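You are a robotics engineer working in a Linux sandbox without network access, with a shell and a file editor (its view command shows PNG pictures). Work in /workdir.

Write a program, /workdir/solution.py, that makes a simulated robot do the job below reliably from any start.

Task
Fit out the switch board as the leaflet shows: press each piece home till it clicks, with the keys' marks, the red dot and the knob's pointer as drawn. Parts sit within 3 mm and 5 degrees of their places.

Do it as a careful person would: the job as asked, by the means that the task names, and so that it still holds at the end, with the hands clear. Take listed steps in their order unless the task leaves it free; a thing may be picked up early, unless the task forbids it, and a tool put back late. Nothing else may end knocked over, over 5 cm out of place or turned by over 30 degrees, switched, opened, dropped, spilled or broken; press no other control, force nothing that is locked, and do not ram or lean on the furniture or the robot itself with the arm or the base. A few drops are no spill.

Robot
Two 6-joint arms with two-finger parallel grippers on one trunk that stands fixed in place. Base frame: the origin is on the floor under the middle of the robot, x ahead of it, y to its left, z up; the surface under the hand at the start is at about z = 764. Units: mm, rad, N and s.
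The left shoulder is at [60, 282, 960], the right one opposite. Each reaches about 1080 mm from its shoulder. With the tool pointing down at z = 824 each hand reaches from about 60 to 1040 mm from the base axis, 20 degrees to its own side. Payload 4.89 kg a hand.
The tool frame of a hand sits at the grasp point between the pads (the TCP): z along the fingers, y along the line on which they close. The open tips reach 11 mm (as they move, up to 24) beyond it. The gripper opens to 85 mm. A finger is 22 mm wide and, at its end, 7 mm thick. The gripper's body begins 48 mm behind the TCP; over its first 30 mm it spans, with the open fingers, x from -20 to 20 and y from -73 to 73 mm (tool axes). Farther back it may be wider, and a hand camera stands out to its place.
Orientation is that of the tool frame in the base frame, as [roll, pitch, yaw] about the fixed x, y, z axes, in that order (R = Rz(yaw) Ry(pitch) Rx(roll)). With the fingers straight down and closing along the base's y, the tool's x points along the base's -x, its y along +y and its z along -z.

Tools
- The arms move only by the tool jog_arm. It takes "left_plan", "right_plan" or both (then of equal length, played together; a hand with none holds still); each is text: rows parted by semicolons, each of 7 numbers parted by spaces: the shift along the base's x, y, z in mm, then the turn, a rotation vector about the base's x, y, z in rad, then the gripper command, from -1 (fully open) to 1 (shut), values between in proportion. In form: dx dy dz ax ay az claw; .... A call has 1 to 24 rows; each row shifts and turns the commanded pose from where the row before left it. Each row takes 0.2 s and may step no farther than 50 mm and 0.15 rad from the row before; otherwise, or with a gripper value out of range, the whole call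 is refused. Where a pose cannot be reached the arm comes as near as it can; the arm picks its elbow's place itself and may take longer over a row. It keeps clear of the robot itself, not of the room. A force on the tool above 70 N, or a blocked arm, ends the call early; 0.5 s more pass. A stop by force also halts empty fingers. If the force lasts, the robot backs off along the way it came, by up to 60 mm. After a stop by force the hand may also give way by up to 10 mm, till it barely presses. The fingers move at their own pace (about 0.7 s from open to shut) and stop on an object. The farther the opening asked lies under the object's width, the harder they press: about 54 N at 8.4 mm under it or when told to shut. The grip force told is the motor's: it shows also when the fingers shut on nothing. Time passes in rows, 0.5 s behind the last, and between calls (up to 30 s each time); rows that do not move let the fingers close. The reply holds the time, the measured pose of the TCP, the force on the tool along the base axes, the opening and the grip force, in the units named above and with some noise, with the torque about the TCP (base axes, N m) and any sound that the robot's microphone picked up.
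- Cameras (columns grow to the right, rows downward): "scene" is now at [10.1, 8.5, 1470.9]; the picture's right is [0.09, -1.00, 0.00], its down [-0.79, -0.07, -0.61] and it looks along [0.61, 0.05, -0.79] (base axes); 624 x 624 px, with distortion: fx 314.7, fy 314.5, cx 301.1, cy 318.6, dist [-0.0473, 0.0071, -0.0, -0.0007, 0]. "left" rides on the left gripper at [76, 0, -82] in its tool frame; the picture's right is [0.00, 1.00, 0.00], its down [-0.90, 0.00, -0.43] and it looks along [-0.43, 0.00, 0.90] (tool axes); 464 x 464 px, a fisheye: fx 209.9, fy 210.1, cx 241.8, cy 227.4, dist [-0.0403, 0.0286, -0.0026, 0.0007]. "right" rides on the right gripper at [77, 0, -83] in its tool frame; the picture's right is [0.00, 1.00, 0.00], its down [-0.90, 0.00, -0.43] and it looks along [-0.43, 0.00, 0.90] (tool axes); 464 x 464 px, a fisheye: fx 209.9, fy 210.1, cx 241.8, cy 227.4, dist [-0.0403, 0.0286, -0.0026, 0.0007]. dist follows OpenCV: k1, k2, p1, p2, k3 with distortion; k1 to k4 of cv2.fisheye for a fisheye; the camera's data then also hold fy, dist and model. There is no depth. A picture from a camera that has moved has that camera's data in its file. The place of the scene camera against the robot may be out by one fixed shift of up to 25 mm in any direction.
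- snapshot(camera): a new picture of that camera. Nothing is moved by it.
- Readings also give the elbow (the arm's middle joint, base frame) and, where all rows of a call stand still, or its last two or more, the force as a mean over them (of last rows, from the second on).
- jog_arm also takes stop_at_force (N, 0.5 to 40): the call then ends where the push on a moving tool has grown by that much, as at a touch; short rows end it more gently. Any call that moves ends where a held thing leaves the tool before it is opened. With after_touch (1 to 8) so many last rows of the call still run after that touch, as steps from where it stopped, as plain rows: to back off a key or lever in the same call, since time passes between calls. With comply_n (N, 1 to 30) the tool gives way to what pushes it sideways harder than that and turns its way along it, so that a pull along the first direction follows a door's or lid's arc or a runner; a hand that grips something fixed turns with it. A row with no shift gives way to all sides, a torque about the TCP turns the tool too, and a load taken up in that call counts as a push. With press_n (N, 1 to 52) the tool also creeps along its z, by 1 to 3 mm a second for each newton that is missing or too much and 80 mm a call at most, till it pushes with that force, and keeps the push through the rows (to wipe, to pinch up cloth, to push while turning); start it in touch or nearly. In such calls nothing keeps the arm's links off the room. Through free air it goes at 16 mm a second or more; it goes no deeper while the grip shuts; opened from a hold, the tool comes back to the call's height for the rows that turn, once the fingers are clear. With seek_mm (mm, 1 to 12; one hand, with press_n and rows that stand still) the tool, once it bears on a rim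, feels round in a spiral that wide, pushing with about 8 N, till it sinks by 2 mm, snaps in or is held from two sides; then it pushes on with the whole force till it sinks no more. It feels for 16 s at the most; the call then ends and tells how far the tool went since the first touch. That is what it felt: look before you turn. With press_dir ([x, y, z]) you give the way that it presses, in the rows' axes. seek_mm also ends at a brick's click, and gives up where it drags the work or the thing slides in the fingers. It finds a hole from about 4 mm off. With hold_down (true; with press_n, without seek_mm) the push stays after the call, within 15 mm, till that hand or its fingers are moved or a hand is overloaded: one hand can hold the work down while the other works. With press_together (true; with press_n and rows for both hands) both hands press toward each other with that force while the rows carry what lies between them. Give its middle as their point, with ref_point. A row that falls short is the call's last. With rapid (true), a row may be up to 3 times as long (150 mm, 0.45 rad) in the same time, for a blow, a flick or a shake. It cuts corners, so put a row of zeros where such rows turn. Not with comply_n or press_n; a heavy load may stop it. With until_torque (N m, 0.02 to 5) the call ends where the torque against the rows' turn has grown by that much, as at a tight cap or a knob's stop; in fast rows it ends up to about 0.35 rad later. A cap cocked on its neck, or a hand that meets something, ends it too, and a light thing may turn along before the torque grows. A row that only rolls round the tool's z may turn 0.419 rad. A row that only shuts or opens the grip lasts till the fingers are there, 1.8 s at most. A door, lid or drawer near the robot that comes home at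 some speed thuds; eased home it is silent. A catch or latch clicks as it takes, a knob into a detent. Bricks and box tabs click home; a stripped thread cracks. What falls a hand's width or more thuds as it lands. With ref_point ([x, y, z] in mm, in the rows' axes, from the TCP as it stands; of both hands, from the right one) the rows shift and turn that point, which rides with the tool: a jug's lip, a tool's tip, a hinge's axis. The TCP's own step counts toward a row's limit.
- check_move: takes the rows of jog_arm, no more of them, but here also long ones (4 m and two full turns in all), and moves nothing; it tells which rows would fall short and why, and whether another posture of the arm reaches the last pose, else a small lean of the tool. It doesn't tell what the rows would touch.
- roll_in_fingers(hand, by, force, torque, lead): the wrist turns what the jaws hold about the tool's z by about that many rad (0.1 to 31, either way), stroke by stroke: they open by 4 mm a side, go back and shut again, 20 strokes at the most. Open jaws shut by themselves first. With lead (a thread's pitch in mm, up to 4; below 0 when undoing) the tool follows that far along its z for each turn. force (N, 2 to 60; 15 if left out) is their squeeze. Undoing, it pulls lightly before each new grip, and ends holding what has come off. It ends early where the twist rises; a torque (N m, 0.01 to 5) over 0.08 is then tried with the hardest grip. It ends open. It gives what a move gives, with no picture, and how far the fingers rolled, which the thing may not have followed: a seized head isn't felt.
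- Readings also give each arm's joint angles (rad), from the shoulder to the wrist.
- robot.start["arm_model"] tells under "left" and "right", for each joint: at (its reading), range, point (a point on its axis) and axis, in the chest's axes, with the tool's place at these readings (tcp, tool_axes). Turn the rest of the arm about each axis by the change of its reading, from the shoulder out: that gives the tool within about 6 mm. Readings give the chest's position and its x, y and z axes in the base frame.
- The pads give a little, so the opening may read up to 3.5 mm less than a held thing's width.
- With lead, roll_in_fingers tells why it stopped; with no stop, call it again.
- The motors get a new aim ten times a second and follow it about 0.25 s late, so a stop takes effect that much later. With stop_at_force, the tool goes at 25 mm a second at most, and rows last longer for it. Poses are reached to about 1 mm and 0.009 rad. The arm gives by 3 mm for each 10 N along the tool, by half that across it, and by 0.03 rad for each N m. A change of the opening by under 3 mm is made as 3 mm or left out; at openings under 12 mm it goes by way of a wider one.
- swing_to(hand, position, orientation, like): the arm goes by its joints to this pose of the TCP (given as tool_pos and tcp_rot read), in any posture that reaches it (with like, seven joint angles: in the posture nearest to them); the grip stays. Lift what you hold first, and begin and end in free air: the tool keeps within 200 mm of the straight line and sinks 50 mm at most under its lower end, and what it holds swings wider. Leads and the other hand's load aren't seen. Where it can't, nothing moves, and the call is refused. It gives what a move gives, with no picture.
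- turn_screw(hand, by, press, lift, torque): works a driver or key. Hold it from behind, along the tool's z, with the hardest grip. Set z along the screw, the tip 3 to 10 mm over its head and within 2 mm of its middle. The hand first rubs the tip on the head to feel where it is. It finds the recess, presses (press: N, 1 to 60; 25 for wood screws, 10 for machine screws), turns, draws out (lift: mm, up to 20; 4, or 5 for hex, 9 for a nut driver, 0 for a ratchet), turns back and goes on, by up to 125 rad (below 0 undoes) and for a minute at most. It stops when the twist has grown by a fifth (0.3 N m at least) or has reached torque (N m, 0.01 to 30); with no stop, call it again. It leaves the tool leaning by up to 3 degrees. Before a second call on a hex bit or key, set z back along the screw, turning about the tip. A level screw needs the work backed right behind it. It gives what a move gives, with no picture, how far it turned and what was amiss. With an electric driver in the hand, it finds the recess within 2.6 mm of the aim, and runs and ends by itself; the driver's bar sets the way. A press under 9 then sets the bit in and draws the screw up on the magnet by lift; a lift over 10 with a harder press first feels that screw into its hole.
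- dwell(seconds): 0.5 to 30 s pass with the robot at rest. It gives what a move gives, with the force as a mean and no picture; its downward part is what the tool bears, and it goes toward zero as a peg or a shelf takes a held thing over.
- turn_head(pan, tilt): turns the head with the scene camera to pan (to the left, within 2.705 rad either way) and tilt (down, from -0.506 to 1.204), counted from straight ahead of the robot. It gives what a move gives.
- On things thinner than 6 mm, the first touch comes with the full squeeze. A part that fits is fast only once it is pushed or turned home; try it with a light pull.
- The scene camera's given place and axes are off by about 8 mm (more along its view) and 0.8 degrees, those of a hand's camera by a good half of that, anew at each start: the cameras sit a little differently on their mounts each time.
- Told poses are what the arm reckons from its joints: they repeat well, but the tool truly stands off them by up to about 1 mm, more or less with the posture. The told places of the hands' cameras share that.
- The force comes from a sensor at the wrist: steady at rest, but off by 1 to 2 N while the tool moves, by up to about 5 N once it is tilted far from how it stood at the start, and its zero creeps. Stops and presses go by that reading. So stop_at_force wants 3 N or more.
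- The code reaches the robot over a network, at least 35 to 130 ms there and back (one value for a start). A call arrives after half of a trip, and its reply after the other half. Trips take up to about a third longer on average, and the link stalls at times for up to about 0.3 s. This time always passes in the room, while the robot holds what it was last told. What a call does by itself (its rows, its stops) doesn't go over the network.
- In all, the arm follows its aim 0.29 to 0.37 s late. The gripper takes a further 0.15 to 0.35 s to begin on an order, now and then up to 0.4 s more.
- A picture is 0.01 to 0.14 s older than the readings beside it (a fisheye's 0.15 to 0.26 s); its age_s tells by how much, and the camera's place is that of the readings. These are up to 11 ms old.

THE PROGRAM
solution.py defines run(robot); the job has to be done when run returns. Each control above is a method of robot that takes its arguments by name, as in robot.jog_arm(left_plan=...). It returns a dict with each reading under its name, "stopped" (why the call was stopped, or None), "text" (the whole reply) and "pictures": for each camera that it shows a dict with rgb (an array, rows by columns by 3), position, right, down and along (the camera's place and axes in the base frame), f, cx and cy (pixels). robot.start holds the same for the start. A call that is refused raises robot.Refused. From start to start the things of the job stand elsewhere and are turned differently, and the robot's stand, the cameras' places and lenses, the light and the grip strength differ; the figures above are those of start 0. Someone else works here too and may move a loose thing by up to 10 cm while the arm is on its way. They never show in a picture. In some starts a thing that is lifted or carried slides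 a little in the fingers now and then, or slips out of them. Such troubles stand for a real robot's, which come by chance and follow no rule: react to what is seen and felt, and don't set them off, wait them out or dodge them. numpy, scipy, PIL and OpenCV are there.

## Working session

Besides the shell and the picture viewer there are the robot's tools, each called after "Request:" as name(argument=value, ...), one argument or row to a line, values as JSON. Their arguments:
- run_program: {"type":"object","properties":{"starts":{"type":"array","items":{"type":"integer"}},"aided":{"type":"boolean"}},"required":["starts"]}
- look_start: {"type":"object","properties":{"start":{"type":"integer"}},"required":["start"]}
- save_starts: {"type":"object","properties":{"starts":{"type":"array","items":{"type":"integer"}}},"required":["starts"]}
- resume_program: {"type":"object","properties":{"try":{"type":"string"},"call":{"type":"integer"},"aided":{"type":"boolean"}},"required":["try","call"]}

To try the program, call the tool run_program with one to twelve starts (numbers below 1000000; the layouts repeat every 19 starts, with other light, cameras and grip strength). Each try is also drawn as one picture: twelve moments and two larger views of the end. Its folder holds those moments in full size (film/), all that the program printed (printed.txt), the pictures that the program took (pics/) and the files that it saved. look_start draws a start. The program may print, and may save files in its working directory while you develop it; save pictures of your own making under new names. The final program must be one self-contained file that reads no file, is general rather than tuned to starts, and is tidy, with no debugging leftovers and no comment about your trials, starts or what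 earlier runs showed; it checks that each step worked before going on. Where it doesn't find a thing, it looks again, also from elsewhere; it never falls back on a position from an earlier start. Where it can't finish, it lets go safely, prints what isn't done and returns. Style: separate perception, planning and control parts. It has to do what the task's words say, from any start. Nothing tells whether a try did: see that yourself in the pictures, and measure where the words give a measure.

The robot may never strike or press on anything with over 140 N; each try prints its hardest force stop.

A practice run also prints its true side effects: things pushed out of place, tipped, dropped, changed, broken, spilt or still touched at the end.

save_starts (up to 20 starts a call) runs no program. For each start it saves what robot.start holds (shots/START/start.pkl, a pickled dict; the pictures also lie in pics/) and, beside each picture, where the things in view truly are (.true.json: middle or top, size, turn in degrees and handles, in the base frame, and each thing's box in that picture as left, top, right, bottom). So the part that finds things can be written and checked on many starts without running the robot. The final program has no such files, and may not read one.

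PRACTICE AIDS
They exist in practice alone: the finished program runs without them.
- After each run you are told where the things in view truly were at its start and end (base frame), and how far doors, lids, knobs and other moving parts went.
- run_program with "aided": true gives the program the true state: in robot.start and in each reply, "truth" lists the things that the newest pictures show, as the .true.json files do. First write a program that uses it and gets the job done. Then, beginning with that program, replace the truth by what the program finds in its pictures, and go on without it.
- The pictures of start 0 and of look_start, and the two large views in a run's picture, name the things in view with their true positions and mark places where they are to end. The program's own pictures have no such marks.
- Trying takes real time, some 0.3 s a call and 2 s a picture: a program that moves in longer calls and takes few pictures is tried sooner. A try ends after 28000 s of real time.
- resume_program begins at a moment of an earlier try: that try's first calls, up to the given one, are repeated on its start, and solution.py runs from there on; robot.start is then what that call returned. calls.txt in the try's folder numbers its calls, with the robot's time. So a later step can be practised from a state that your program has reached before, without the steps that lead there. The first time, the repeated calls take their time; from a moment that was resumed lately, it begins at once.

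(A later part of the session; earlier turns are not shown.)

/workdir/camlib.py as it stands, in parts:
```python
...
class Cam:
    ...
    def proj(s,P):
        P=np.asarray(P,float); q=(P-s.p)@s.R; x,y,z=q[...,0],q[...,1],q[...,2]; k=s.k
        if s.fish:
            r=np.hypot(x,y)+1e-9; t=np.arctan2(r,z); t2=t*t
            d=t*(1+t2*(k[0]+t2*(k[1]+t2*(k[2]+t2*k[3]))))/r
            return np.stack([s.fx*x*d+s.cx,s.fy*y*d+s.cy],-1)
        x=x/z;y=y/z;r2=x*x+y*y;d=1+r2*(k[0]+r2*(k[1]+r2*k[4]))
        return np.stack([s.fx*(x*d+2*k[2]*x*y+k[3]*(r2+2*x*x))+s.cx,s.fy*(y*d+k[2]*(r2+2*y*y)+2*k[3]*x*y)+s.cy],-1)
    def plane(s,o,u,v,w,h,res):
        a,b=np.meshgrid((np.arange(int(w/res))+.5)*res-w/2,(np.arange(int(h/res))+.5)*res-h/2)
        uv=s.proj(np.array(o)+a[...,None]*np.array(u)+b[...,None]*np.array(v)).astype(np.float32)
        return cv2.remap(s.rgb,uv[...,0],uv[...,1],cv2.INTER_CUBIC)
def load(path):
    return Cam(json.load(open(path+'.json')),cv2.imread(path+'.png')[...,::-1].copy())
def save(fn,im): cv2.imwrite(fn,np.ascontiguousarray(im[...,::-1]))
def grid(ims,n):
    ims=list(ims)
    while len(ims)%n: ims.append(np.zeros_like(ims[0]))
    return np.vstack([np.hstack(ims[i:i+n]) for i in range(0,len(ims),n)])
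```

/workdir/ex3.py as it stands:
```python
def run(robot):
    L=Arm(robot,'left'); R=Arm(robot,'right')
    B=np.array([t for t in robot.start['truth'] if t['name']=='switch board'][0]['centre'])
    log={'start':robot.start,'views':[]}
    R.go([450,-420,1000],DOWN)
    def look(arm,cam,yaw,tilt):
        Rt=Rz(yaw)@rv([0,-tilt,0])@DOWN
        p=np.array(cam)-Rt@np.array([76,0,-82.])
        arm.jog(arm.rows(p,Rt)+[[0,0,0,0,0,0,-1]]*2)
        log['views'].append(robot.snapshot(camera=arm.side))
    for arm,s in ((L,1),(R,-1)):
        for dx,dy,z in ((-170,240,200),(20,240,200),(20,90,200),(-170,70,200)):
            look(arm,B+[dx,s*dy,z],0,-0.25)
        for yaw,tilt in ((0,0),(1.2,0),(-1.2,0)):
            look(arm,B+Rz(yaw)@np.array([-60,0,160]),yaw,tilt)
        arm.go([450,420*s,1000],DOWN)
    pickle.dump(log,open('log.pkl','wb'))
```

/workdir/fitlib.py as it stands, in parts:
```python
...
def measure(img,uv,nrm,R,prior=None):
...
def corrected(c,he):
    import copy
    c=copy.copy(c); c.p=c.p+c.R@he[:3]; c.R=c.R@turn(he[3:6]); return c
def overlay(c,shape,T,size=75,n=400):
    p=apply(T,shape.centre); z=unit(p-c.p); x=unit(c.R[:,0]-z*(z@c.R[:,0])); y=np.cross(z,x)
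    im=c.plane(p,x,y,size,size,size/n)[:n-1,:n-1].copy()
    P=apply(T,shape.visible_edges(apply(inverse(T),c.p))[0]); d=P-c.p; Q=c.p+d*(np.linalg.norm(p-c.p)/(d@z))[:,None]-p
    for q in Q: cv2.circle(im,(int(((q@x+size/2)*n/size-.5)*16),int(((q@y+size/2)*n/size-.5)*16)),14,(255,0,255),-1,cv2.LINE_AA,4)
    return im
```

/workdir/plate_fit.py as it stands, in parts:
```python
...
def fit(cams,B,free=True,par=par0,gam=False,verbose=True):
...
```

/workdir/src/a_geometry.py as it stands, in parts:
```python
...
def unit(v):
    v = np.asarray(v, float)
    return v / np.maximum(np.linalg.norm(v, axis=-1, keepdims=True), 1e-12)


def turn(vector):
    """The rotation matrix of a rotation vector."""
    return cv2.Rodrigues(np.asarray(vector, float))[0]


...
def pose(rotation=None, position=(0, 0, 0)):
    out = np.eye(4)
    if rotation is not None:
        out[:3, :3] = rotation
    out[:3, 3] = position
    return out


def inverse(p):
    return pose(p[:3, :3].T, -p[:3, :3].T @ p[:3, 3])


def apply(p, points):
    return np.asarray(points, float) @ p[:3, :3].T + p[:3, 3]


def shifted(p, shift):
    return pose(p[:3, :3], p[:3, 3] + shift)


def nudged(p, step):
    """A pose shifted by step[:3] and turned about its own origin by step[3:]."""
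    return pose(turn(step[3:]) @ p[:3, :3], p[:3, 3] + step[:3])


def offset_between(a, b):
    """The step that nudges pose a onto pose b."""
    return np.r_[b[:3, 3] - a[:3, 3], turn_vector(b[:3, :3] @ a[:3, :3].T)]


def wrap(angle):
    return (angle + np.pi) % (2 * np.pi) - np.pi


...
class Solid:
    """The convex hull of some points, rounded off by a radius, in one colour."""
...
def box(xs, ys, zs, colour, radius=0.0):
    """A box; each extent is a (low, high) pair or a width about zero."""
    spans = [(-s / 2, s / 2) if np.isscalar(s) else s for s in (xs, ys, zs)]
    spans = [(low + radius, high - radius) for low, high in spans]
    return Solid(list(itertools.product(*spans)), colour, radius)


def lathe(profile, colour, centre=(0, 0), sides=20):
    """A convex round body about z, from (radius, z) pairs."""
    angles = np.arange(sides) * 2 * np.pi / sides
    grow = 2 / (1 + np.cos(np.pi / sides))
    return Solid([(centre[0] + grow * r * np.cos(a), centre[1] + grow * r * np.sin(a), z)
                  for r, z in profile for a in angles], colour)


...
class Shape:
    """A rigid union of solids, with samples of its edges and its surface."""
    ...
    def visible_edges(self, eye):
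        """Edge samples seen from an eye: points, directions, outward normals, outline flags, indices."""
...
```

```bash
cd /workdir; ls . src runs
cat > parts_fit.py <<'E'
from fitlib import *
import plate_fit
np.set_printoptions(suppress=True,linewidth=200,legacy='1.25')
fs=sorted(glob.glob('runs/004_start1/pics/*.png'))[3:]
C=[load(f[:-4]) for f in fs]
par=np.array([36,40,38.7,19.7, -36,88,36.7,16.7, -36,-6,40.7,40.7, -36,-76,36.7,40.7, -36,48,18.6, 146,226.])
xl=plate_fit.fit(C[:5],[743,20,812],False,par,True); xr=plate_fit.fit(C[25:30],[743,20,812],False,par,True)
C=[corrected(c,xl if i<25 else xr) for i,c in enumerate(C)]
def prism(xz,w,col): return Solid([(x,s*w/2,z) for x,z in xz for s in(-1,1)],col)
def key(): return [box(38,19,(-18,0),'d',.8),box(44,24,(0,10),'w',.8),prism([(-17,10),(-17,11),(0,12),(0,10)],17,'w'),prism([(17,10),(17,16),(0,12),(0,10)],17,'w')]
M={'sw':(key()+[box((-14,-9),11,(11.3,11.6),'r')],[818,315,790],0,0,5),
'swl':(key(),[900,145,784],14,90,9),
'bell':(key(),[881,285,784],-22,90,13),
'fuse':([box(36,16,(-18,0),'c',.8),box(44,22,(0,5),'c',.8),box(32,13,(5,19),'c',2.5)],[723,205,790],0,0,17),
'pl':([lathe([(7.5,-18),(9,-15),(9,0)],'d'),lathe([(12.5,0),(12.5,3)],'m'),lathe([(10.5,3),(10.5,10),(9,14.5),(5,17.3),(1,18)],'r')],[583,241,784],-32,90,21),
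'reg':([box(40,40,(-18,0),'d',.5),box(46,46,(0,10),'g',.5),box(4,8,(10,20),'b'),lathe([(2.2,10),(2.2,10.1)],'r',(18,0),12)],[723,-185,790],0,0,30),
'sock':([box(36,40,(-18,0),'d',.5),box(46,46,(0,15),'w',.5),lathe([(2.7,15),(2.7,15.1)],'d',(0,9.5),12),lathe([(2.7,15),(2.7,15.1)],'d',(0,-9.5),12)],[862,-223,790],3,0,34),
'knob':([lathe([(13,0),(12,18)],'d'),box((1,12),3,(18,18.2),'w')],[644,-179,772],137,0,38),
'nl':([box(24,34,(0,16),'G',2),lathe([(7,16),(11,21),(13,28),(11,36),(6,42)],'L'),lathe([(1,-17),(2.5,-13),(2.5,0)],'b',(0,9.5),10),lathe([(1,-17),(2.5,-13),(2.5,0)],'b',(0,-9.5),10)],[599,-70,784],123,90,42)}
def run(name,T,ims):
    sol=M[name][0]; k=M[name][4]; cams=C[k:k+4]; sh=Shape(sol,1.5)
    lo=np.array([s.points.min(0) for s in sol]); hi=np.array([s.points.max(0) for s in sol]); n=len(sol)
    x=np.zeros(6+6*n+3*len(cams))
    def place(x,P,own,k):
        d=x[6:6+6*n].reshape(n,2,3); f=np.clip((P-lo[own])/(hi-lo)[own],0,1)
        return apply(nudged(T,x[:6]),P+d[own,0]*(1-f)+d[own,1]*f)+x[6+6*n+3*k:9+6*n+3*k]
    for R in (5,4,3,2,2,1.5,1.5,1.2,1.2):
        Ms=[]
        for k,c in enumerate(cams):
            Tk=nudged(T,x[:6]); P,D,O,ol,idx=sh.visible_edges(apply(inverse(Tk),c.p)); own=sh.edge_owner[idx]
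            W=place(x,P,own,k); uv=c.proj(W); t=unit(c.proj(W+D@Tk[:3,:3].T)-uv); nr=np.c_[-t[:,1],t[:,0]]
            d,g,pol=measure(c.rgb.astype(np.float32)/255,uv,nr,R); ok=g>0.035
            Ms.append((P[ok],own[ok],(uv+d[:,None]*nr)[ok],nr[ok]))
        def res(x):
            o=[((c.proj(place(x,P,own,k))-m)*nr).sum(1) for k,(c,(P,own,m,nr)) in enumerate(zip(cams,Ms))]
            return np.r_[np.concatenate(o),x[6:6+6*n]*(0.15 if R<3 else 30),x[6+6*n:]*3]
        x=least_squares(res,x,loss='cauchy',f_scale=R/5,max_nfev=8).x
    Tk=nudged(T,x[:6]); d=x[6:6+6*n].reshape(n,2,3)
    print(name,Tk[:3,3].round(1),'view shifts',np.abs(x[6+6*n:]).max().round(2))
    new=[]
    for i,s in enumerate(sol):
        a,b=lo[i]+d[i,0]-s.radius,hi[i]+d[i,1]+s.radius
        print('   ',s.colour,'size',(b-a).round(1),'mid',((a+b)/2).round(1)[:2],'z',a[2].round(1),b[2].round(1))
        f=(s.points-lo[i])/(hi-lo)[i]; new.append(Solid(s.points+d[i,0]*(1-f)+d[i,1]*f,s.colour,s.radius))
    sh=Shape(new,1.5)
    for k,c in list(enumerate(cams))[:3]: ims.append(overlay(c,sh,shifted(Tk,x[6+6*n+3*k:9+6*n+3*k]),70,310))
def lying(yaw,axis,ang): return turn(Z*np.radians(yaw))@turn(axis*np.radians(ang))
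if __name__=='__main__':
  ims=[]
  for name,(sol,c,yaw,tilt,k) in M.items():
    if tilt==0: T=pose(turn(Z*np.radians(yaw)),c)
    else:
        R={'swl':lying(14+90,X,-90),'bell':lying(-22+90,X,-90),'pl':lying(-32,Y,90),'nl':lying(123-90,Y,90)}[name]
        T=pose(R,c); T[:3,3]-=R@Shape(sol).centre
    run(name,T,ims)
  save('pics/a.png',grid(ims[:15],6)); save('pics/b.png',grid(ims[15:],6))
E
python3 parts_fit.py
```

```text
.:
camlib.py
ex1.py
ex2.py
ex3.py
fitlib.py
lib0.py
pics
plate_fit.py
runs
shots
show_truth.py
solution.py
src
start0

runs:
002_start1
003_start1
004_start1
005_start0

src:
a_geometry.py
he [-2.31  1.83 -5.57] [-0.16  0.06  0.34] B [742.09  19.07 812.53] [ 0.12 -0.   -0.16] bias -0.01 mad [0.13, 0.15, 0.12, 0.1, 0.14]
he [ 3.1  -1.64 -6.48] [-0.72 -0.18 -0.2 ] B [742.39  19.62 812.73] [ 0.07  0.05 -0.07] bias -0.043 mad [0.13, 0.12, 0.11, 0.11, 0.1]
sw [817.5 313.9 789.8] view shifts 1.2
    d size [38.6 18.7 14.1] mid [0.3 0. ] z -14.1 0.0
    w size [44.3 24.  10.3] mid [-0.3 -0. ] z -1.1 9.2
    w size [17.6 16.   0.1] mid [-8.   0.1] z 11.0 11.1
    w size [16.3 16.7  6.9] mid [ 8.4 -0. ] z 9.7 16.7
    r size [ 4.9 11.1  0.1] mid [-11.8  -0. ] z 11.6 11.8
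swl [899.  143.8 784.6] view shifts 0.33
    d size [38.4 19.5 16.3] mid [0.1 0.3] z -17.0 -0.7
    w size [44.1 23.5 11. ] mid [ 0.2 -0. ] z -1.1 9.8
    w size [16.4 14.8  3. ] mid [-8.6 -0.4] z 9.7 12.7
    w size [17.5 16.5  6.9] mid [ 8.3 -0.1] z 9.9 16.8
bell [879.9 283.7 784.3] view shifts 0.41
    d size [38.3 19.4 17.2] mid [ 0.1 -0. ] z -17.0 0.1
    w size [43.8 24.2 10.6] mid [ 0.1 -0.1] z -0.9 9.7
    w size [17.8 16.9  1.8] mid [-8.3  0. ] z 10.3 12.1
    w size [20.5 16.7  8. ] mid [6.6 0.1] z 8.6 16.6
fuse [722.4 204.  791.1] view shifts 2.27
    c size [36.5 15.5 15. ] mid [0.2 0.2] z -15.0 -0.0
    c size [44.1 22.1  0.4] mid [ 0.  -0.1] z 2.1 2.5
    c size [33.1 12.9 16.8] mid [-0.3 -0.1] z 2.1 19.0
pl [580.9 240.8 785.2] view shifts 0.21
    d size [18.1 17.5 16.9] mid [-0.1  0. ] z -16.7 0.2
    m size [25.4 25.2  3.2] mid [0.1 0. ] z -0.8 2.4
    r size [21.8 21.4 16.9] mid [ 0.  -0.1] z 2.3 19.2
reg [ 722.3 -185.6  789.6] view shifts 0.25
    d size [40.3 41.6 16.7] mid [ 0.1 -1.7] z -16.7 0.0
    g size [45.9 46.  10.3] mid [0.1 0.3] z -0.7 9.6
    b size [5.  8.3 9. ] mid [0.1 0.2] z 10.5 19.5
    r size [4.7 4.8 0. ] mid [17.8  0.2] z 10.2 10.2
sock [ 861.6 -223.3  790.5] view shifts 0.39
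    d size [36.2 39.7 17.4] mid [0.  0.1] z -17.4 0.0
    w size [46.  46.2 16.8] mid [-0.1 -0. ] z -1.7 15.1
    d size [ 5.7  5.7 -0. ] mid [0.  9.5] z 15.2 15.2
    d size [5.6 5.7 0. ] mid [ 0.  -9.6] z 15.0 15.0
knob [ 643.2 -179.   772.4] view shifts 0.6
    d size [26.5 26.5 17.1] mid [0. 0.] z -0.1 17.1
    w size [10.8  3.2  0. ] mid [ 6.5 -0. ] z 18.5 18.5
nl [587.3 -77.3 785. ] view shifts 0.64
    G size [23.6 33.5 17.6] mid [ 0.4 -0.1] z -1.4 16.3
    L size [27.7 26.7 25.4] mid [-0.2 -0.2] z 16.3 41.7
    b size [ 4.7  4.9 16.7] mid [-0.2  9.5] z -16.5 0.1
    b size [ 8.9  3.  16.4] mid [ 0.4 -8.9] z -16.7 -0.3
```

View /workdir/pics/a.png

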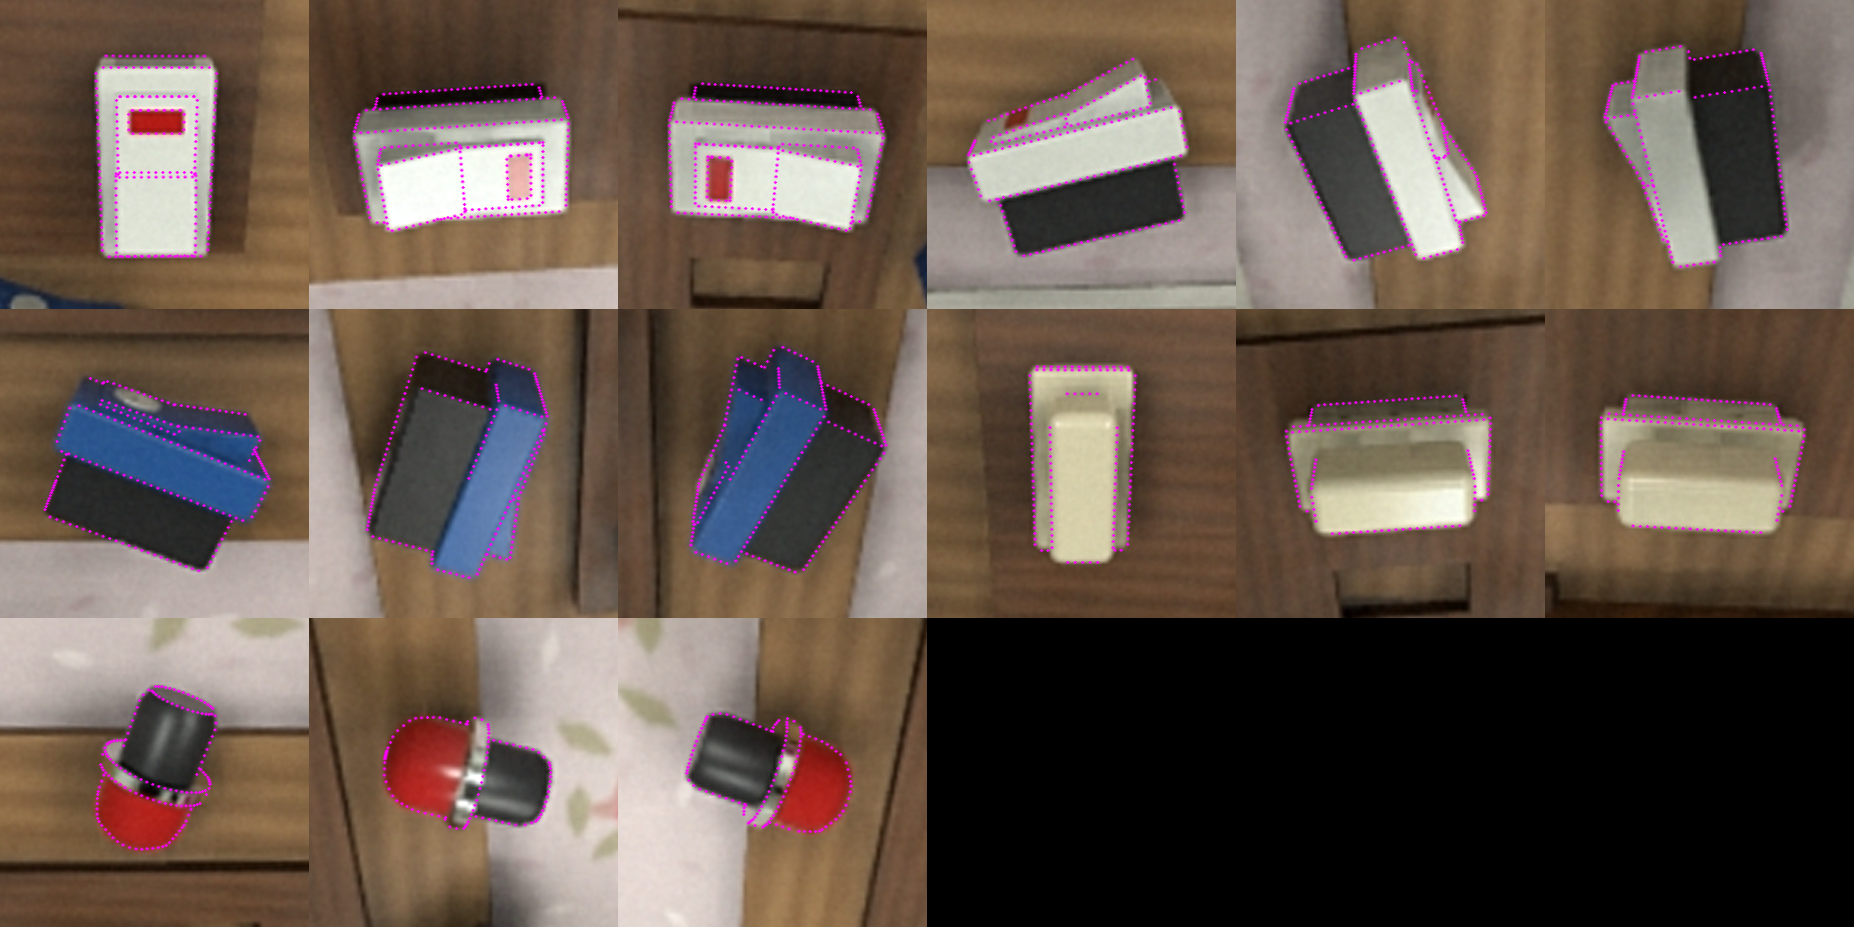

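View /workdir/pics/b.png

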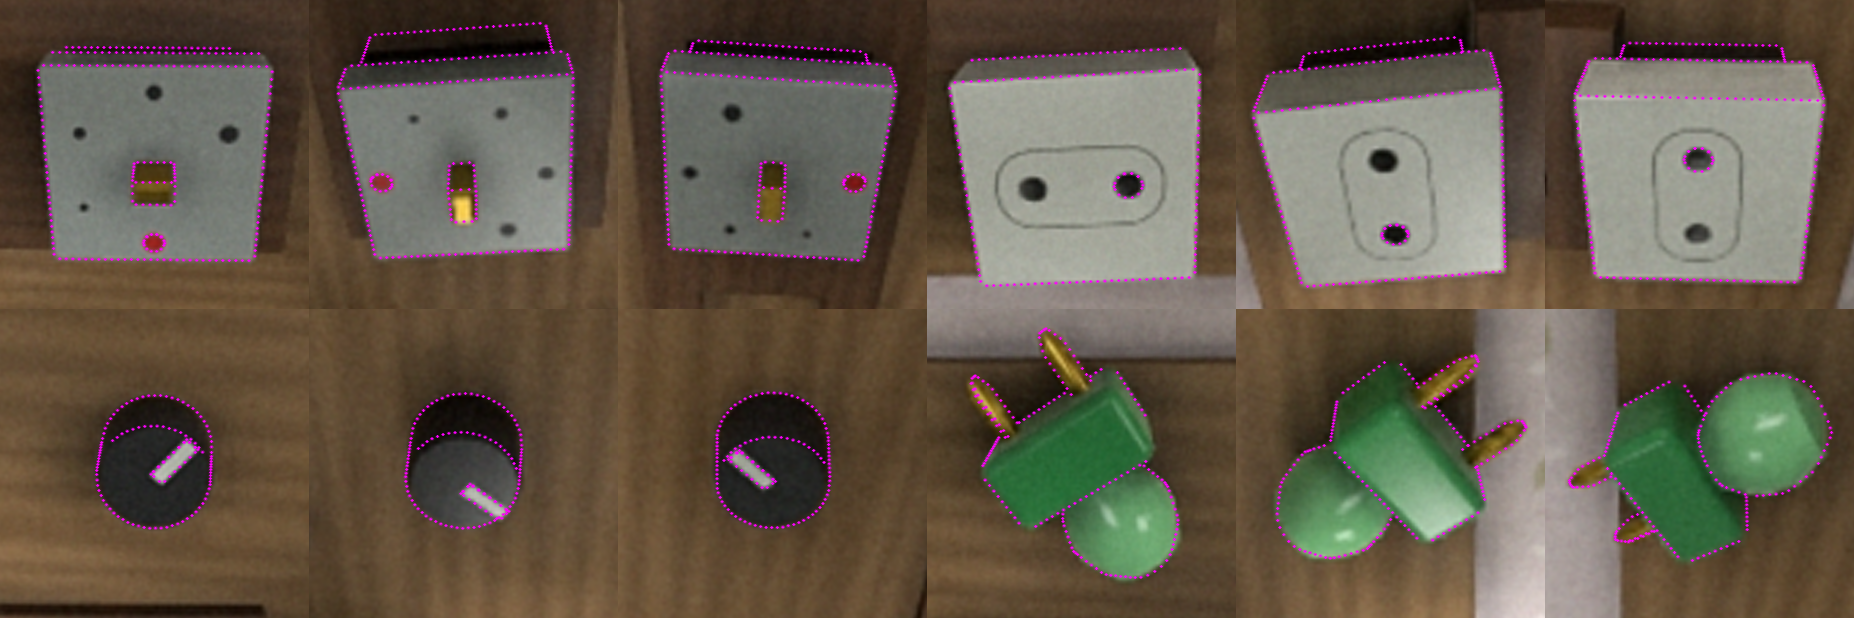

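```bash
cd /workdir
cat > src/d_kinematics.py <<'E'


# =============================================================================
# Planning
# =============================================================================

DOWN = np.diag([-1.0, 1.0, -1.0])


def signed_angle(a, b, axis):
    a, b = a - axis * (a @ axis), b - axis * (b @ axis)
    return np.arctan2(axis @ cross(a, b), a @ b)


def cross(a, b):
    return np.array([a[1] * b[2] - a[2] * b[1], a[2] * b[0] - a[0] * b[2], a[0] * b[1] - a[1] * b[0]])


class Kinematics:
    """One six-joint arm, kept in the posture family that it starts in."""

    def __init__(self, start, side):
        model = start["arm_model"][side]
        chest = pose(np.array(start["chest axes"]).T, start["chest position"])
        real = [i for i, axis in enumerate(model["axis"]) if np.linalg.norm(axis) > 0.5]
        self.rest = np.array(model["at"])[real]
        self.limits = np.array(model["range"])[real]
        self.points = apply(chest, np.array(model["point"])[real])
        self.axes = unit(np.array(model["axis"])[real] @ chest[:3, :3].T)
        axes = Rotation.from_matrix(np.array(model["tool_axes"]).T).as_matrix()
        self.tool = chest @ pose(axes, model["tcp"])
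        self.hand_length = (self.tool[:3, 3] - self.points[4]) @ self.tool[:3, 2]
        self.wrist = self.tool[:3, 3] - self.hand_length * self.tool[:3, 2]

    def links(self, joints):
        """How each link has moved from rest."""
        moves = [np.eye(4)]
        for point, axis, angle in zip(self.points, self.axes, joints - self.rest):
            rotation = turn(axis * angle)
            moves.append(moves[-1] @ pose(rotation, point - rotation @ point))
        return moves[1:]

    def forward(self, joints):
        return self.links(joints)[-1] @ self.tool

    def joints_for(self, tool, margin=0.15):
        """The joint angles for a tool pose, or None if it is out of easy reach."""
        points, axes, across = self.points, self.axes, self.axes[1]
        wrist = tool[:3, 3] - self.hand_length * tool[:3, 2] - points[0]
        rest = self.wrist - points[0]
        offset, radius = rest @ across, np.hypot(*wrist[:2])
        if radius < abs(offset) + 150:
            return None
        ahead = unit((rest - offset * across) * (1, 1, 0))
        pan = signed_angle(np.sqrt(radius ** 2 - offset ** 2) * ahead + offset * across, wrist, axes[0])
        back = turn(-pan * axes[0])
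        wrist, hand = back @ wrist + points[0], back @ tool[:3, :3]
        if abs(hand[:, 2] @ across) > 0.95:
            return None
        fifth = unit(cross(hand[:, 2], across)) * np.sign(axes[4] @ cross(self.tool[:3, 2], across))
        flat = np.eye(3) - np.outer(across, across)
        goal = flat @ (wrist - fifth * ((self.wrist - points[3]) @ axes[4]) - points[1])
        upper, fore = flat @ (points[2] - points[1]), flat @ (points[3] - points[2])
        bend = (goal @ goal - upper @ upper - fore @ fore) / (2 * np.sqrt((upper @ upper) * (fore @ fore)))
        if not -1 < bend < np.cos(2 * margin):
            return None
        rest_bend = signed_angle(upper, fore, across)
        elbow = np.sign(rest_bend) * np.arccos(bend) - rest_bend
        shoulder = signed_angle(upper + turn(elbow * across) @ fore, goal, across)
        pitch = signed_angle(axes[4], fifth, across)
        hand = turn(-pitch * across) @ hand
        swing = signed_angle(self.tool[:3, 2], hand[:, 2], axes[4])
        roll = signed_angle(self.tool[:3, 0], turn(-swing * axes[4]) @ hand[:, 0], axes[5])
        joints = self.rest + (pan, shoulder, elbow * np.sign(axes[2] @ across),
                              (pitch - shoulder - elbow) * np.sign(axes[3] @ across), swing, roll)
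        middle = self.limits.mean(1)
        joints = middle + wrap(joints - middle)
        if np.any(np.abs(joints - middle) > np.ptp(self.limits, axis=1) / 2 - margin):
            return None
        return joints

    def path(self, start, goal):
        """Tool poses along a straight line, turning the way that the joints allow."""
        first, last = self.joints_for(start, 0.0), self.joints_for(goal, 0.0)
        length = np.linalg.norm(goal[:3, 3] - start[:3, 3])
        if first is None or last is None:
            steps = offset_between(start, goal)
            return [nudged(start, steps * t) for t in np.linspace(0, 1, 41)]
        count = 2 + int(length / 8 + np.abs(last - first).max() / 0.03)
        path = []
        for t in np.linspace(0, 1, count):
            by_joints = self.forward(first + t * (last - first))
            path.append(pose(by_joints[:3, :3], start[:3, 3] + t * (goal[:3, 3] - start[:3, 3])))
        return [start] + path[1:-1] + [goal]
E
python3 - <<'E'
import pickle,time
exec(open('src/a_geometry.py').read()); exec(open('src/d_kinematics.py').read())
np.set_printoptions(suppress=True,precision=3,linewidth=200)
for s in range(0,19,2):
    st=pickle.load(open(f'shots/{s}/start.pkl','rb')); print(s,st['left_joint angles'],st['right_joint angles'],st['left_tool_pos'],st['right_tool_pos'])
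log=pickle.load(open('runs/005_start0/log.pkl','rb'))
for side in('left','right'):
    K=Kinematics(log['start'],side)
    for v in log['views']:
        if side not in v['pictures']: continue
        T=pose(Rotation.from_euler('xyz',v[side+'_tcp_rot']).as_matrix(),v[side+'_tool_pos'])
        t=time.time();q=K.joints_for(T,0); t=time.time()-t
        print(side,q-np.delete(v[side+'_joint angles'],2),np.abs(offset_between(K.forward(q),T)).max().round(2),round(t*1000,2))
print({k:v for k,v in log['views'][0].items() if k not in('pictures','text','truth')})
E
```

```text
0 [-0.002, -0.065, 0.0, 1.773, 1.709, 1.571, -0.002] [0.19, 0.248, 0.0, 1.59, 1.838, 1.571, 0.19] [520.6, 286.7, 1088.3] [606.3, -178.3, 1026.8]
2 [-0.15, 0.311, 0.0, 1.51, 1.82, 1.571, -0.15] [0.321, 0.176, 0.0, 1.587, 1.763, 1.571, 0.321] [683.1, 378.5, 1026.1] [548.4, -116.6, 1062.3]
4 [-0.047, 0.044, 0.0, 1.695, 1.74, 1.569, -0.045] [0.265, 0.108, 0.0, 1.614, 1.724, 1.569, 0.267] [570.7, 309.0, 1077.2] [540.0, -150.1, 1080.6]
6 [-0.073, 0.014, 0.0, 1.772, 1.785, 1.569, -0.073] [0.304, 0.14, 0.0, 1.452, 1.592, 1.571, 0.304] [557.5, 321.4, 1059.7] [545.9, -127.2, 1130.4]
8 [0.314, 0.152, 0.0, 1.463, 1.614, 1.571, 0.314] [-0.089, 0.141, 0.0, 1.646, 1.787, 1.571, -0.089] [547.4, 120.9, 1121.1] [612.0, -335.0, 1054.4]
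10 [0.119, -0.019, 0.0, 1.857, 1.836, 1.571, 0.119] [0.182, 0.016, 0.0, 1.667, 1.682, 1.571, 0.18] [510.8, 231.0, 1039.9] [524.2, -199.2, 1099.0]
12 [0.15, -0.017, 0.0, 1.679, 1.662, 1.571, 0.15] [0.007, 0.304, 0.0, 1.4, 1.705, 1.571, 0.007] [517.3, 215.2, 1107.3] [675.2, -281.5, 1071.1]
14 [-0.173, 0.08, 0.0, 1.609, 1.689, 1.571, -0.173] [0.279, 0.138, 0.0, 1.662, 1.801, 1.571, 0.281] [598.2, 378.1, 1095.1] [542.1, -141.9, 1050.2]
16 [-0.237, -0.237, 0.0, 1.904, 1.662, 1.571, -0.227] [0.386, 0.23, 0.0, 1.381, 1.613, 1.573, 0.386] [469.5, 381.0, 1093.0] [555.6, -74.8, 1116.4]
18 [0.023, 0.202, 0.0, 1.642, 1.845, 1.571, 0.023] [0.194, 0.038, 0.0, 1.717, 1.756, 1.571, 0.194] [620.0, 273.6, 1028.3] [526.6, -191.8, 1070.6]Traceback (most recent call last):
  File "<stdin>", line 11, in <module>
KeyError: 'left_tcp_rot'
```

```bash
cd /workdir; python3 - <<'E'
import pickle,time
log=pickle.load(open('runs/005_start0/log.pkl','rb'))
print({k:v for k,v in log['views'][0].items() if k not in('pictures','truth')})
print({k:v for k,v in log['views'][0]['pictures']['left'].items() if k!='rgb'})
print(log['views'][0].get('truth',[])[:1])
E
```

```text
{'stopped': None, 'text': 'taken', 'taken': ''}
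{'position': array([572.8, 260.6, 992.2]), 'right': array([0.0023, 1.    , 0.001 ]), 'down': array([ 0.9813, -0.0024,  0.1929]), 'along': array([ 1.929e-01,  5.000e-04, -9.813e-01]), 'f': 209.9, 'cx': 241.8, 'cy': 227.4, 'fy': 210.1, 'dist': array([-0.0403,  0.0286, -0.0026,  0.0007]), 'model': 'fisheye', 'age_s': 0.182}
[{'name': 'piano switch', 'centre': [818.0, 315.0, 789.0], 'size': [24.0, 44.0, 34.0], 'yaw': -90.0, 'tilt': 0, 'foot_top_z': [772.0, 806.0]}]
```

```bash
cd /workdir; cat > lib1.py <<'E'

import pickle
np.set_printoptions(suppress=True,precision=2,linewidth=200)
class Arm:
    def __init__(s,robot,side):
        s.r=robot; s.side=side; s.claw=-1.0; s.K=Kinematics(robot.start,side); s.sync(robot.start)
    def sync(s,rep):
        s.last=rep
        s.tool=pose(Rotation.from_euler('xyz',rep[s.side+'_tcp_rot']).as_matrix(),rep[s.side+'_tool_pos'])
        s.f=np.array(rep[s.side+'_contact_force']); s.gap=rep[s.side+'_finger_gap']
    def jog(s,rows,**kw):
        for i in range(0,len(rows),24):
            t='; '.join(' '.join('%.5f'%x for x in list(r)+[s.claw]) for r in rows[i:i+24])
            rep=s.r.jog_arm(**{s.side+'_plan':t},**kw)
            s.sync(rep)
            if rep['stopped']: break
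        return rep
    def go(s,T,step=45,ang=0.14,still=2,**kw):
        path=s.K.path(s.tool,T); d=offset_between(s.tool,T)
        tot=sum(np.linalg.norm(offset_between(a,b)[3:]) for a,b in zip(path,path[1:]))
        n=int(np.ceil(max(np.linalg.norm(d[:3])/step,tot/(ang*.8),1)))
        P=[path[int(round(k))] for k in np.linspace(0,len(path)-1,n+1)]
        if tot<0.1: P=[nudged(s.tool,d*t) for t in np.linspace(0,1,n+1)]
        rows=[]
        for a,b in zip(P,P[1:]):
            e=offset_between(a,b); m=int(np.ceil(max(np.linalg.norm(e[:3])/49,np.linalg.norm(e[3:])/.149,1))); rows+=[e/m]*m
        rep=s.jog(rows+[np.zeros(6)]*still,**kw)
        if rep['stopped']: print('STOP',rep['stopped'])
        return rep
    def show(s,tag):
        r=s.last; extra=[l for l in r['text'].split('\n') if not l.startswith(('left','right','t:','chest','head'))]
        print(tag,'t',r['t'],s.tool[:3,3],'F',s.f,'M',r[s.side+'_torque'],'gap',s.gap,r[s.side+'_grasp_force'],r['stopped'],extra)
    def snap(s):
        r=s.r.snapshot(camera=s.side); return dict(pic=r['pictures'][s.side],tool=s.tool,gap=s.gap,side=s.side,truth=r.get('truth'))
def truth(robot,name): return [t for t in robot.start['truth'] if t['name']==name]
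E
cat > ex4.py <<'E'
def run(robot):
    L=Arm(robot,'left'); R=Arm(robot,'right'); B=np.array(truth(robot,'switch board')[0]['centre'])
    O=np.zeros(6); log=[]
    R.go(pose(DOWN,[500,-300,1000]))
    T=pose(DOWN,B+[0,20,60]); L.claw=1; L.go(T,still=0); L.show('moved'); print(offset_between(L.tool,T), T[:3,3])
    for i in range(3): L.jog([O]); L.show('still')
    L.jog([-2*np.r_[Z,0,0,0]]*12,stop_at_force=4); L.show('touch')
    for i in range(2): L.jog([O]*2); L.show('still')
    for i in range(3): L.jog([-np.r_[Z,0,0,0],O,O]); L.show('-1')
    for i in range(2): L.jog([O]*2); L.show('still')
    L.jog([O]*5,press_n=30); L.show('press30')
    for i in range(2): L.jog([O]*2); L.show('still')
    L.jog([np.r_[Z,0,0,0]*2,O,O]); L.show('+2')
    L.jog([np.r_[Z,0,0,0]*20,O,O]); L.show('+20')
    for i in range(5): L.jog([np.r_[X,0,0,0]*.2,O,O]); L.show('+.2x')
    for c in (-1,-.5,0,.5,.8): L.claw=c; L.jog([O,O]); L.show('claw %s'%c)
    L.claw=-1; L.go(pose(DOWN,[520,100,1000]))
    for yaw,p in ((1.57,[500,-110,1060]),):
        Rt=turn(Z*yaw)@turn(Y*-1.0)@DOWN
        R.go(pose(Rt,[490,-60,1060])); R.show('R')
        log.append((R.snap(),L.tool,L.gap))
        L.go(pose(turn(Z*1.57)@DOWN,[490,130,1000])); log.append((R.snap(),L.tool,L.gap))
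        L.claw=0; L.jog([O,O,O]); log.append((R.snap(),L.tool,L.gap))
    pickle.dump(log,open('log.pkl','wb'))
E
cat src/a_geometry.py src/d_kinematics.py lib1.py ex4.py > solution.py
```

```text
(no output)
```

Request:
run_program(
  starts=[1],
  aided=true,
)

```text
start 1: the program ran to its end; ended at 54 s after 35 calls; force stops 0; side effects: none; picture: runs/006_start1/film.png
truly, at the start (base frame, mm): piano switch middle [818.0, 315.0, 789.0], turned -90.0 degrees; piano switch middle [900.0, 145.0, 784.0], turned 14.0 degrees; piano switch middle [818.0, 205.0, 789.0], turned -90.0 degrees; piano switch middle [583.0, 321.0, 784.0], turned -64.0 degrees; bell push middle [881.0, 285.0, 784.0], turned -22.0 degrees; china fuse middle [723.0, 205.0, 790.0], turned -90.0 degrees; pilot lamp middle [583.0, 241.0, 784.0], turned -32.0 degrees; fan regulator middle [723.0, -185.0, 791.0], turned -90.0 degrees; two-pin socket middle [862.0, -223.0, 788.0], turned -87.0 degrees; fan knob middle [644.0, -179.0, 781.0], turned 47.0 degrees; night lamp middle [599.0, -70.0, 784.0], turned 123.0 degrees; rubber mallet middle [760.0, -450.0, 793.0], turned 6.0 degrees; switch board middle [743.0, 20.0, 792.0], turned -90.0 degrees; switch parts board middle [743.0, 20.0, 776.0], turned -90.0 degrees; right tool box catch middle [738.0, -627.0, 896.0], turned to 0.0 degrees (shut 0.0, open 100.0)
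truly, at the end (base frame, mm): piano switch middle [818.0, 315.0, 789.0], turned -90.0 degrees; piano switch middle [900.0, 145.0, 784.0], turned 14.0 degrees; piano switch middle [818.0, 205.0, 789.0], turned -90.0 degrees; piano switch middle [584.0, 321.0, 784.0], turned -64.0 degrees; bell push middle [881.0, 285.0, 784.0], turned -22.0 degrees; china fuse middle [723.0, 205.0, 790.0], turned -90.0 degrees; pilot lamp middle [581.0, 237.0, 785.0], turned -109.0 degrees; fan regulator middle [723.0, -185.0, 791.0], turned -90.0 degrees; two-pin socket middle [862.0, -223.0, 788.0], turned -87.0 degrees; fan knob middle [644.0, -179.0, 781.0], turned 47.0 degrees; night lamp middle [599.0, -70.0, 784.0], turned 123.0 degrees; switch board middle [743.0, 20.0, 792.0], turned -90.0 degrees; switch parts board middle [743.0, 20.0, 776.0], turned -90.0 degrees
truly, parts that move: right tool box catch turns from 0 (shut) to 100 (open) degrees: 0 at the start, 0 to 0 on the way, 0 at the end
ped in row 11 (left hand): the force on the tool changed by as much as was asked; the commanded pose now lies on the row's line, as far along as the tool got ["stopped in row 11 (left hand): the force on the tool changed by as much as was asked; the commanded pose now lies on the row's line, as far along as the tool got"]
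still t 11.4 [742.3  40.4 835.7] F [-0.4  0.2  0.1] M [-0.04, -0.05, 0.01] gap 0.0 38.1 None []
still t 12.5 [742.3  40.4 835.6] F [-0.2  0.5  0. ] M [-0.07, -0.03, 0.01] gap 0.0 38.2 None []
-1 t 13.8 [742.2  40.5 835.6] F [-0.9  0.6  3.2] M [-0.06, 0.0, -0.01] gap 0.0 37.8 None []
-1 t 15.2 [742.2  40.4 835.6] F [-1.2  3.1  4.8] M [0.01, 0.09, -0.02] gap 0.0 37.4 None []
-1 t 16.5 [742.2  40.4 835.5] F [-1.8  0.8  6.6] M [0.0, 0.01, 0.0] gap 0.0 38.1 None []
still t 17.6 [742.2  40.4 835.5] F [-1.2  0.8  6.5] M [0.0, 0.09, 0.0] gap 0.0 37.7 None []
still t 18.8 [742.2  40.4 835.5] F [-1.1  0.8  6.6] M [-0.01, 0.09, 0.0] gap 0.0 37.5 None []
press30 t 20.5 [742.2  40.4 835.5] F [-7.1  3.5 29.4] M [0.05, 0.3, 0.0] gap 0.0 37.1 None []
still t 21.6 [742.2  40.4 835.5] F [-7.3  4.  29.5] M [0.0, 0.28, -0.01] gap 0.0 37.7 None []
still t 22.7 [742.2  40.4 835.5] F [-7.2  3.5 29.7] M [0.05, 0.28, -0.02] gap 0.0 37.1 None []
+2 t 24.1 [742.5  40.3 835.5] F [-6.5  3.3 25.9] M [0.01, 0.23, -0.02] gap 0.0 38.0 None []
+20 t 25.4 [742.4  40.4 841.6] F [-0.2  0.  -0.9] M [-0.01, -0.03, -0.01] gap 0.0 38.5 None []
+.2x t 26.7 [742.4  40.4 841.7] F [-0.1  0.  -0.8] M [-0.01, 0.0, -0.01] gap 0.0 38.8 None []
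+.2x t 28.0 [742.4  40.4 841.7] F [-0.3  0.  -0.7] M [-0.01, -0.05, -0.01] gap 0.0 38.5 None []
+.2x t 29.4 [743.4  40.2 842. ] F [-0.1  0.3 -0.5] M [-0.04, -0.01, -0.01] gap 0.0 38.2 None []
+.2x t 30.7 [743.4  40.2 842. ] F [ 0.2  0.4 -0.6] M [-0.05, 0.03, -0.01] gap 0.0 38.7 None []
+.2x t 32.0 [743.4  40.2 842. ] F [-0.1  0.2 -0.8] M [-0.03, -0.01, -0.01] gap 0.0 38.1 None []
claw -1 t 34.1 [743.4  40.2 842. ] F [ 0.4  0.5 -0.7] M [-0.06, 0.05, 0.0] gap 84.8 0.0 None []
claw -0.5 t 35.7 [743.4  40.2 842. ] F [-0.3  0.4 -0.6] M [-0.06, -0.04, 0.0] gap 64.0 0.1 None []
claw 0 t 37.2 [743.4  40.2 842. ] F [ 0.1  0.2 -0.7] M [-0.03, 0.01, 0.0] gap 42.8 0.0 None []
claw 0.5 t 38.7 [743.4  40.2 842. ] F [ 0.1  0.2 -0.5] M [-0.03, 0.02, 0.0] gap 20.8 0.1 None []
claw 0.8 t 40.2 [743.4  40.2 842. ] F [ 0.2  0.3 -0.5] M [-0.04, 0.03, 0.0] gap 8.0 0.0 None []
R t 47.3 [ 490.4  -59.7 1060.2] F [-0.2 -2.2  1.7] M [-0.03, -0.06, 0.01] gap 85.2 0.1 None []
```

```bash
cd /workdir; head -7 runs/006_start1/printed.txt | cut -c1-200; python3 - <<'E'
from fitlib import *
log=pickle.load(open('runs/006_start1/log.pkl','rb'))
ims=[]
for k,(v,T,gap) in enumerate(log):
    c=Cam(v['pic']); R=T[:3,:3]
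    u=R[:,0] if k==0 else R[:,1]
    if (c.R[:,0]@u)>0: u=-u
    w,h,res=260,300,.42
    im=c.plane(apply(T,[0,0,-100]),u,R[:,2],w,h,res).copy(); im=(255*(im/255.)**.6).astype(np.uint8)
    for a in range(-120,121,20):
        x=int((a+w/2)/res); cv2.line(im,(x,0),(x,12),(255,255,0),1); cv2.putText(im,str(a),(x-10,24),0,.35,(255,255,0),1)
    for a in range(-240,41,20):
        y=int((a+100+h/2)/res); cv2.line(im,(0,y),(12,y),(255,255,0),1); cv2.putText(im,str(a),(14,y+4),0,.35,(255,255,0),1)
    ims.append(im); print(apply(inverse(T),c.p).round(),u@R)
save('pics/a.png',np.hstack(ims))
E
```

```text
moved t 4.7 [742.3  40.  851.6] F [-0.1 -0.6 -0.1] M [0.09, -0.02, 0.01] gap 0.0 38.8 None []
[ 0.7  0.   0.4 -0.   0.   0. ] [743.  40. 852.]
still t 5.6 [742.4  40.3 851.9] F [-0.6 -0.6  0.1] M [0.09, -0.09, 0.01] gap 0.0 38.6 None []
still t 6.5 [742.4  40.3 851.9] F [-0.1 -0.3  0.2] M [0.05, -0.03, 0.02] gap 0.0 38.6 None []
still t 7.4 [742.4  40.3 851.9] F [-0.3 -0.6 -0.3] M [0.08, -0.03, 0.02] gap 0.0 38.8 None []
touch t 10.3 [742.3  40.4 835.6] F [0.4 0.1 0.7] M [-0.03, 0.02, 0.02] gap 0.0 37.5 stopped in row 11 (left hand): the force on the tool changed by as much as was asked; the commanded pose now lies on
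still t 11.4 [742.3  40.4 835.7] F [-0.4  0.2  0.1] M [-0.04, -0.05, 0.01] gap 0.0 38.1 None []
[  29. -271.  -41.] [-1.00000000e+00 -7.97094323e-20  2.50100080e-19]
[301.   1. -41.] [ 9.50746854e-20 -1.00000000e+00  1.67915409e-19]
[301.   1. -41.] [ 5.24416316e-19 -1.00000000e+00  7.84384416e-20]
```

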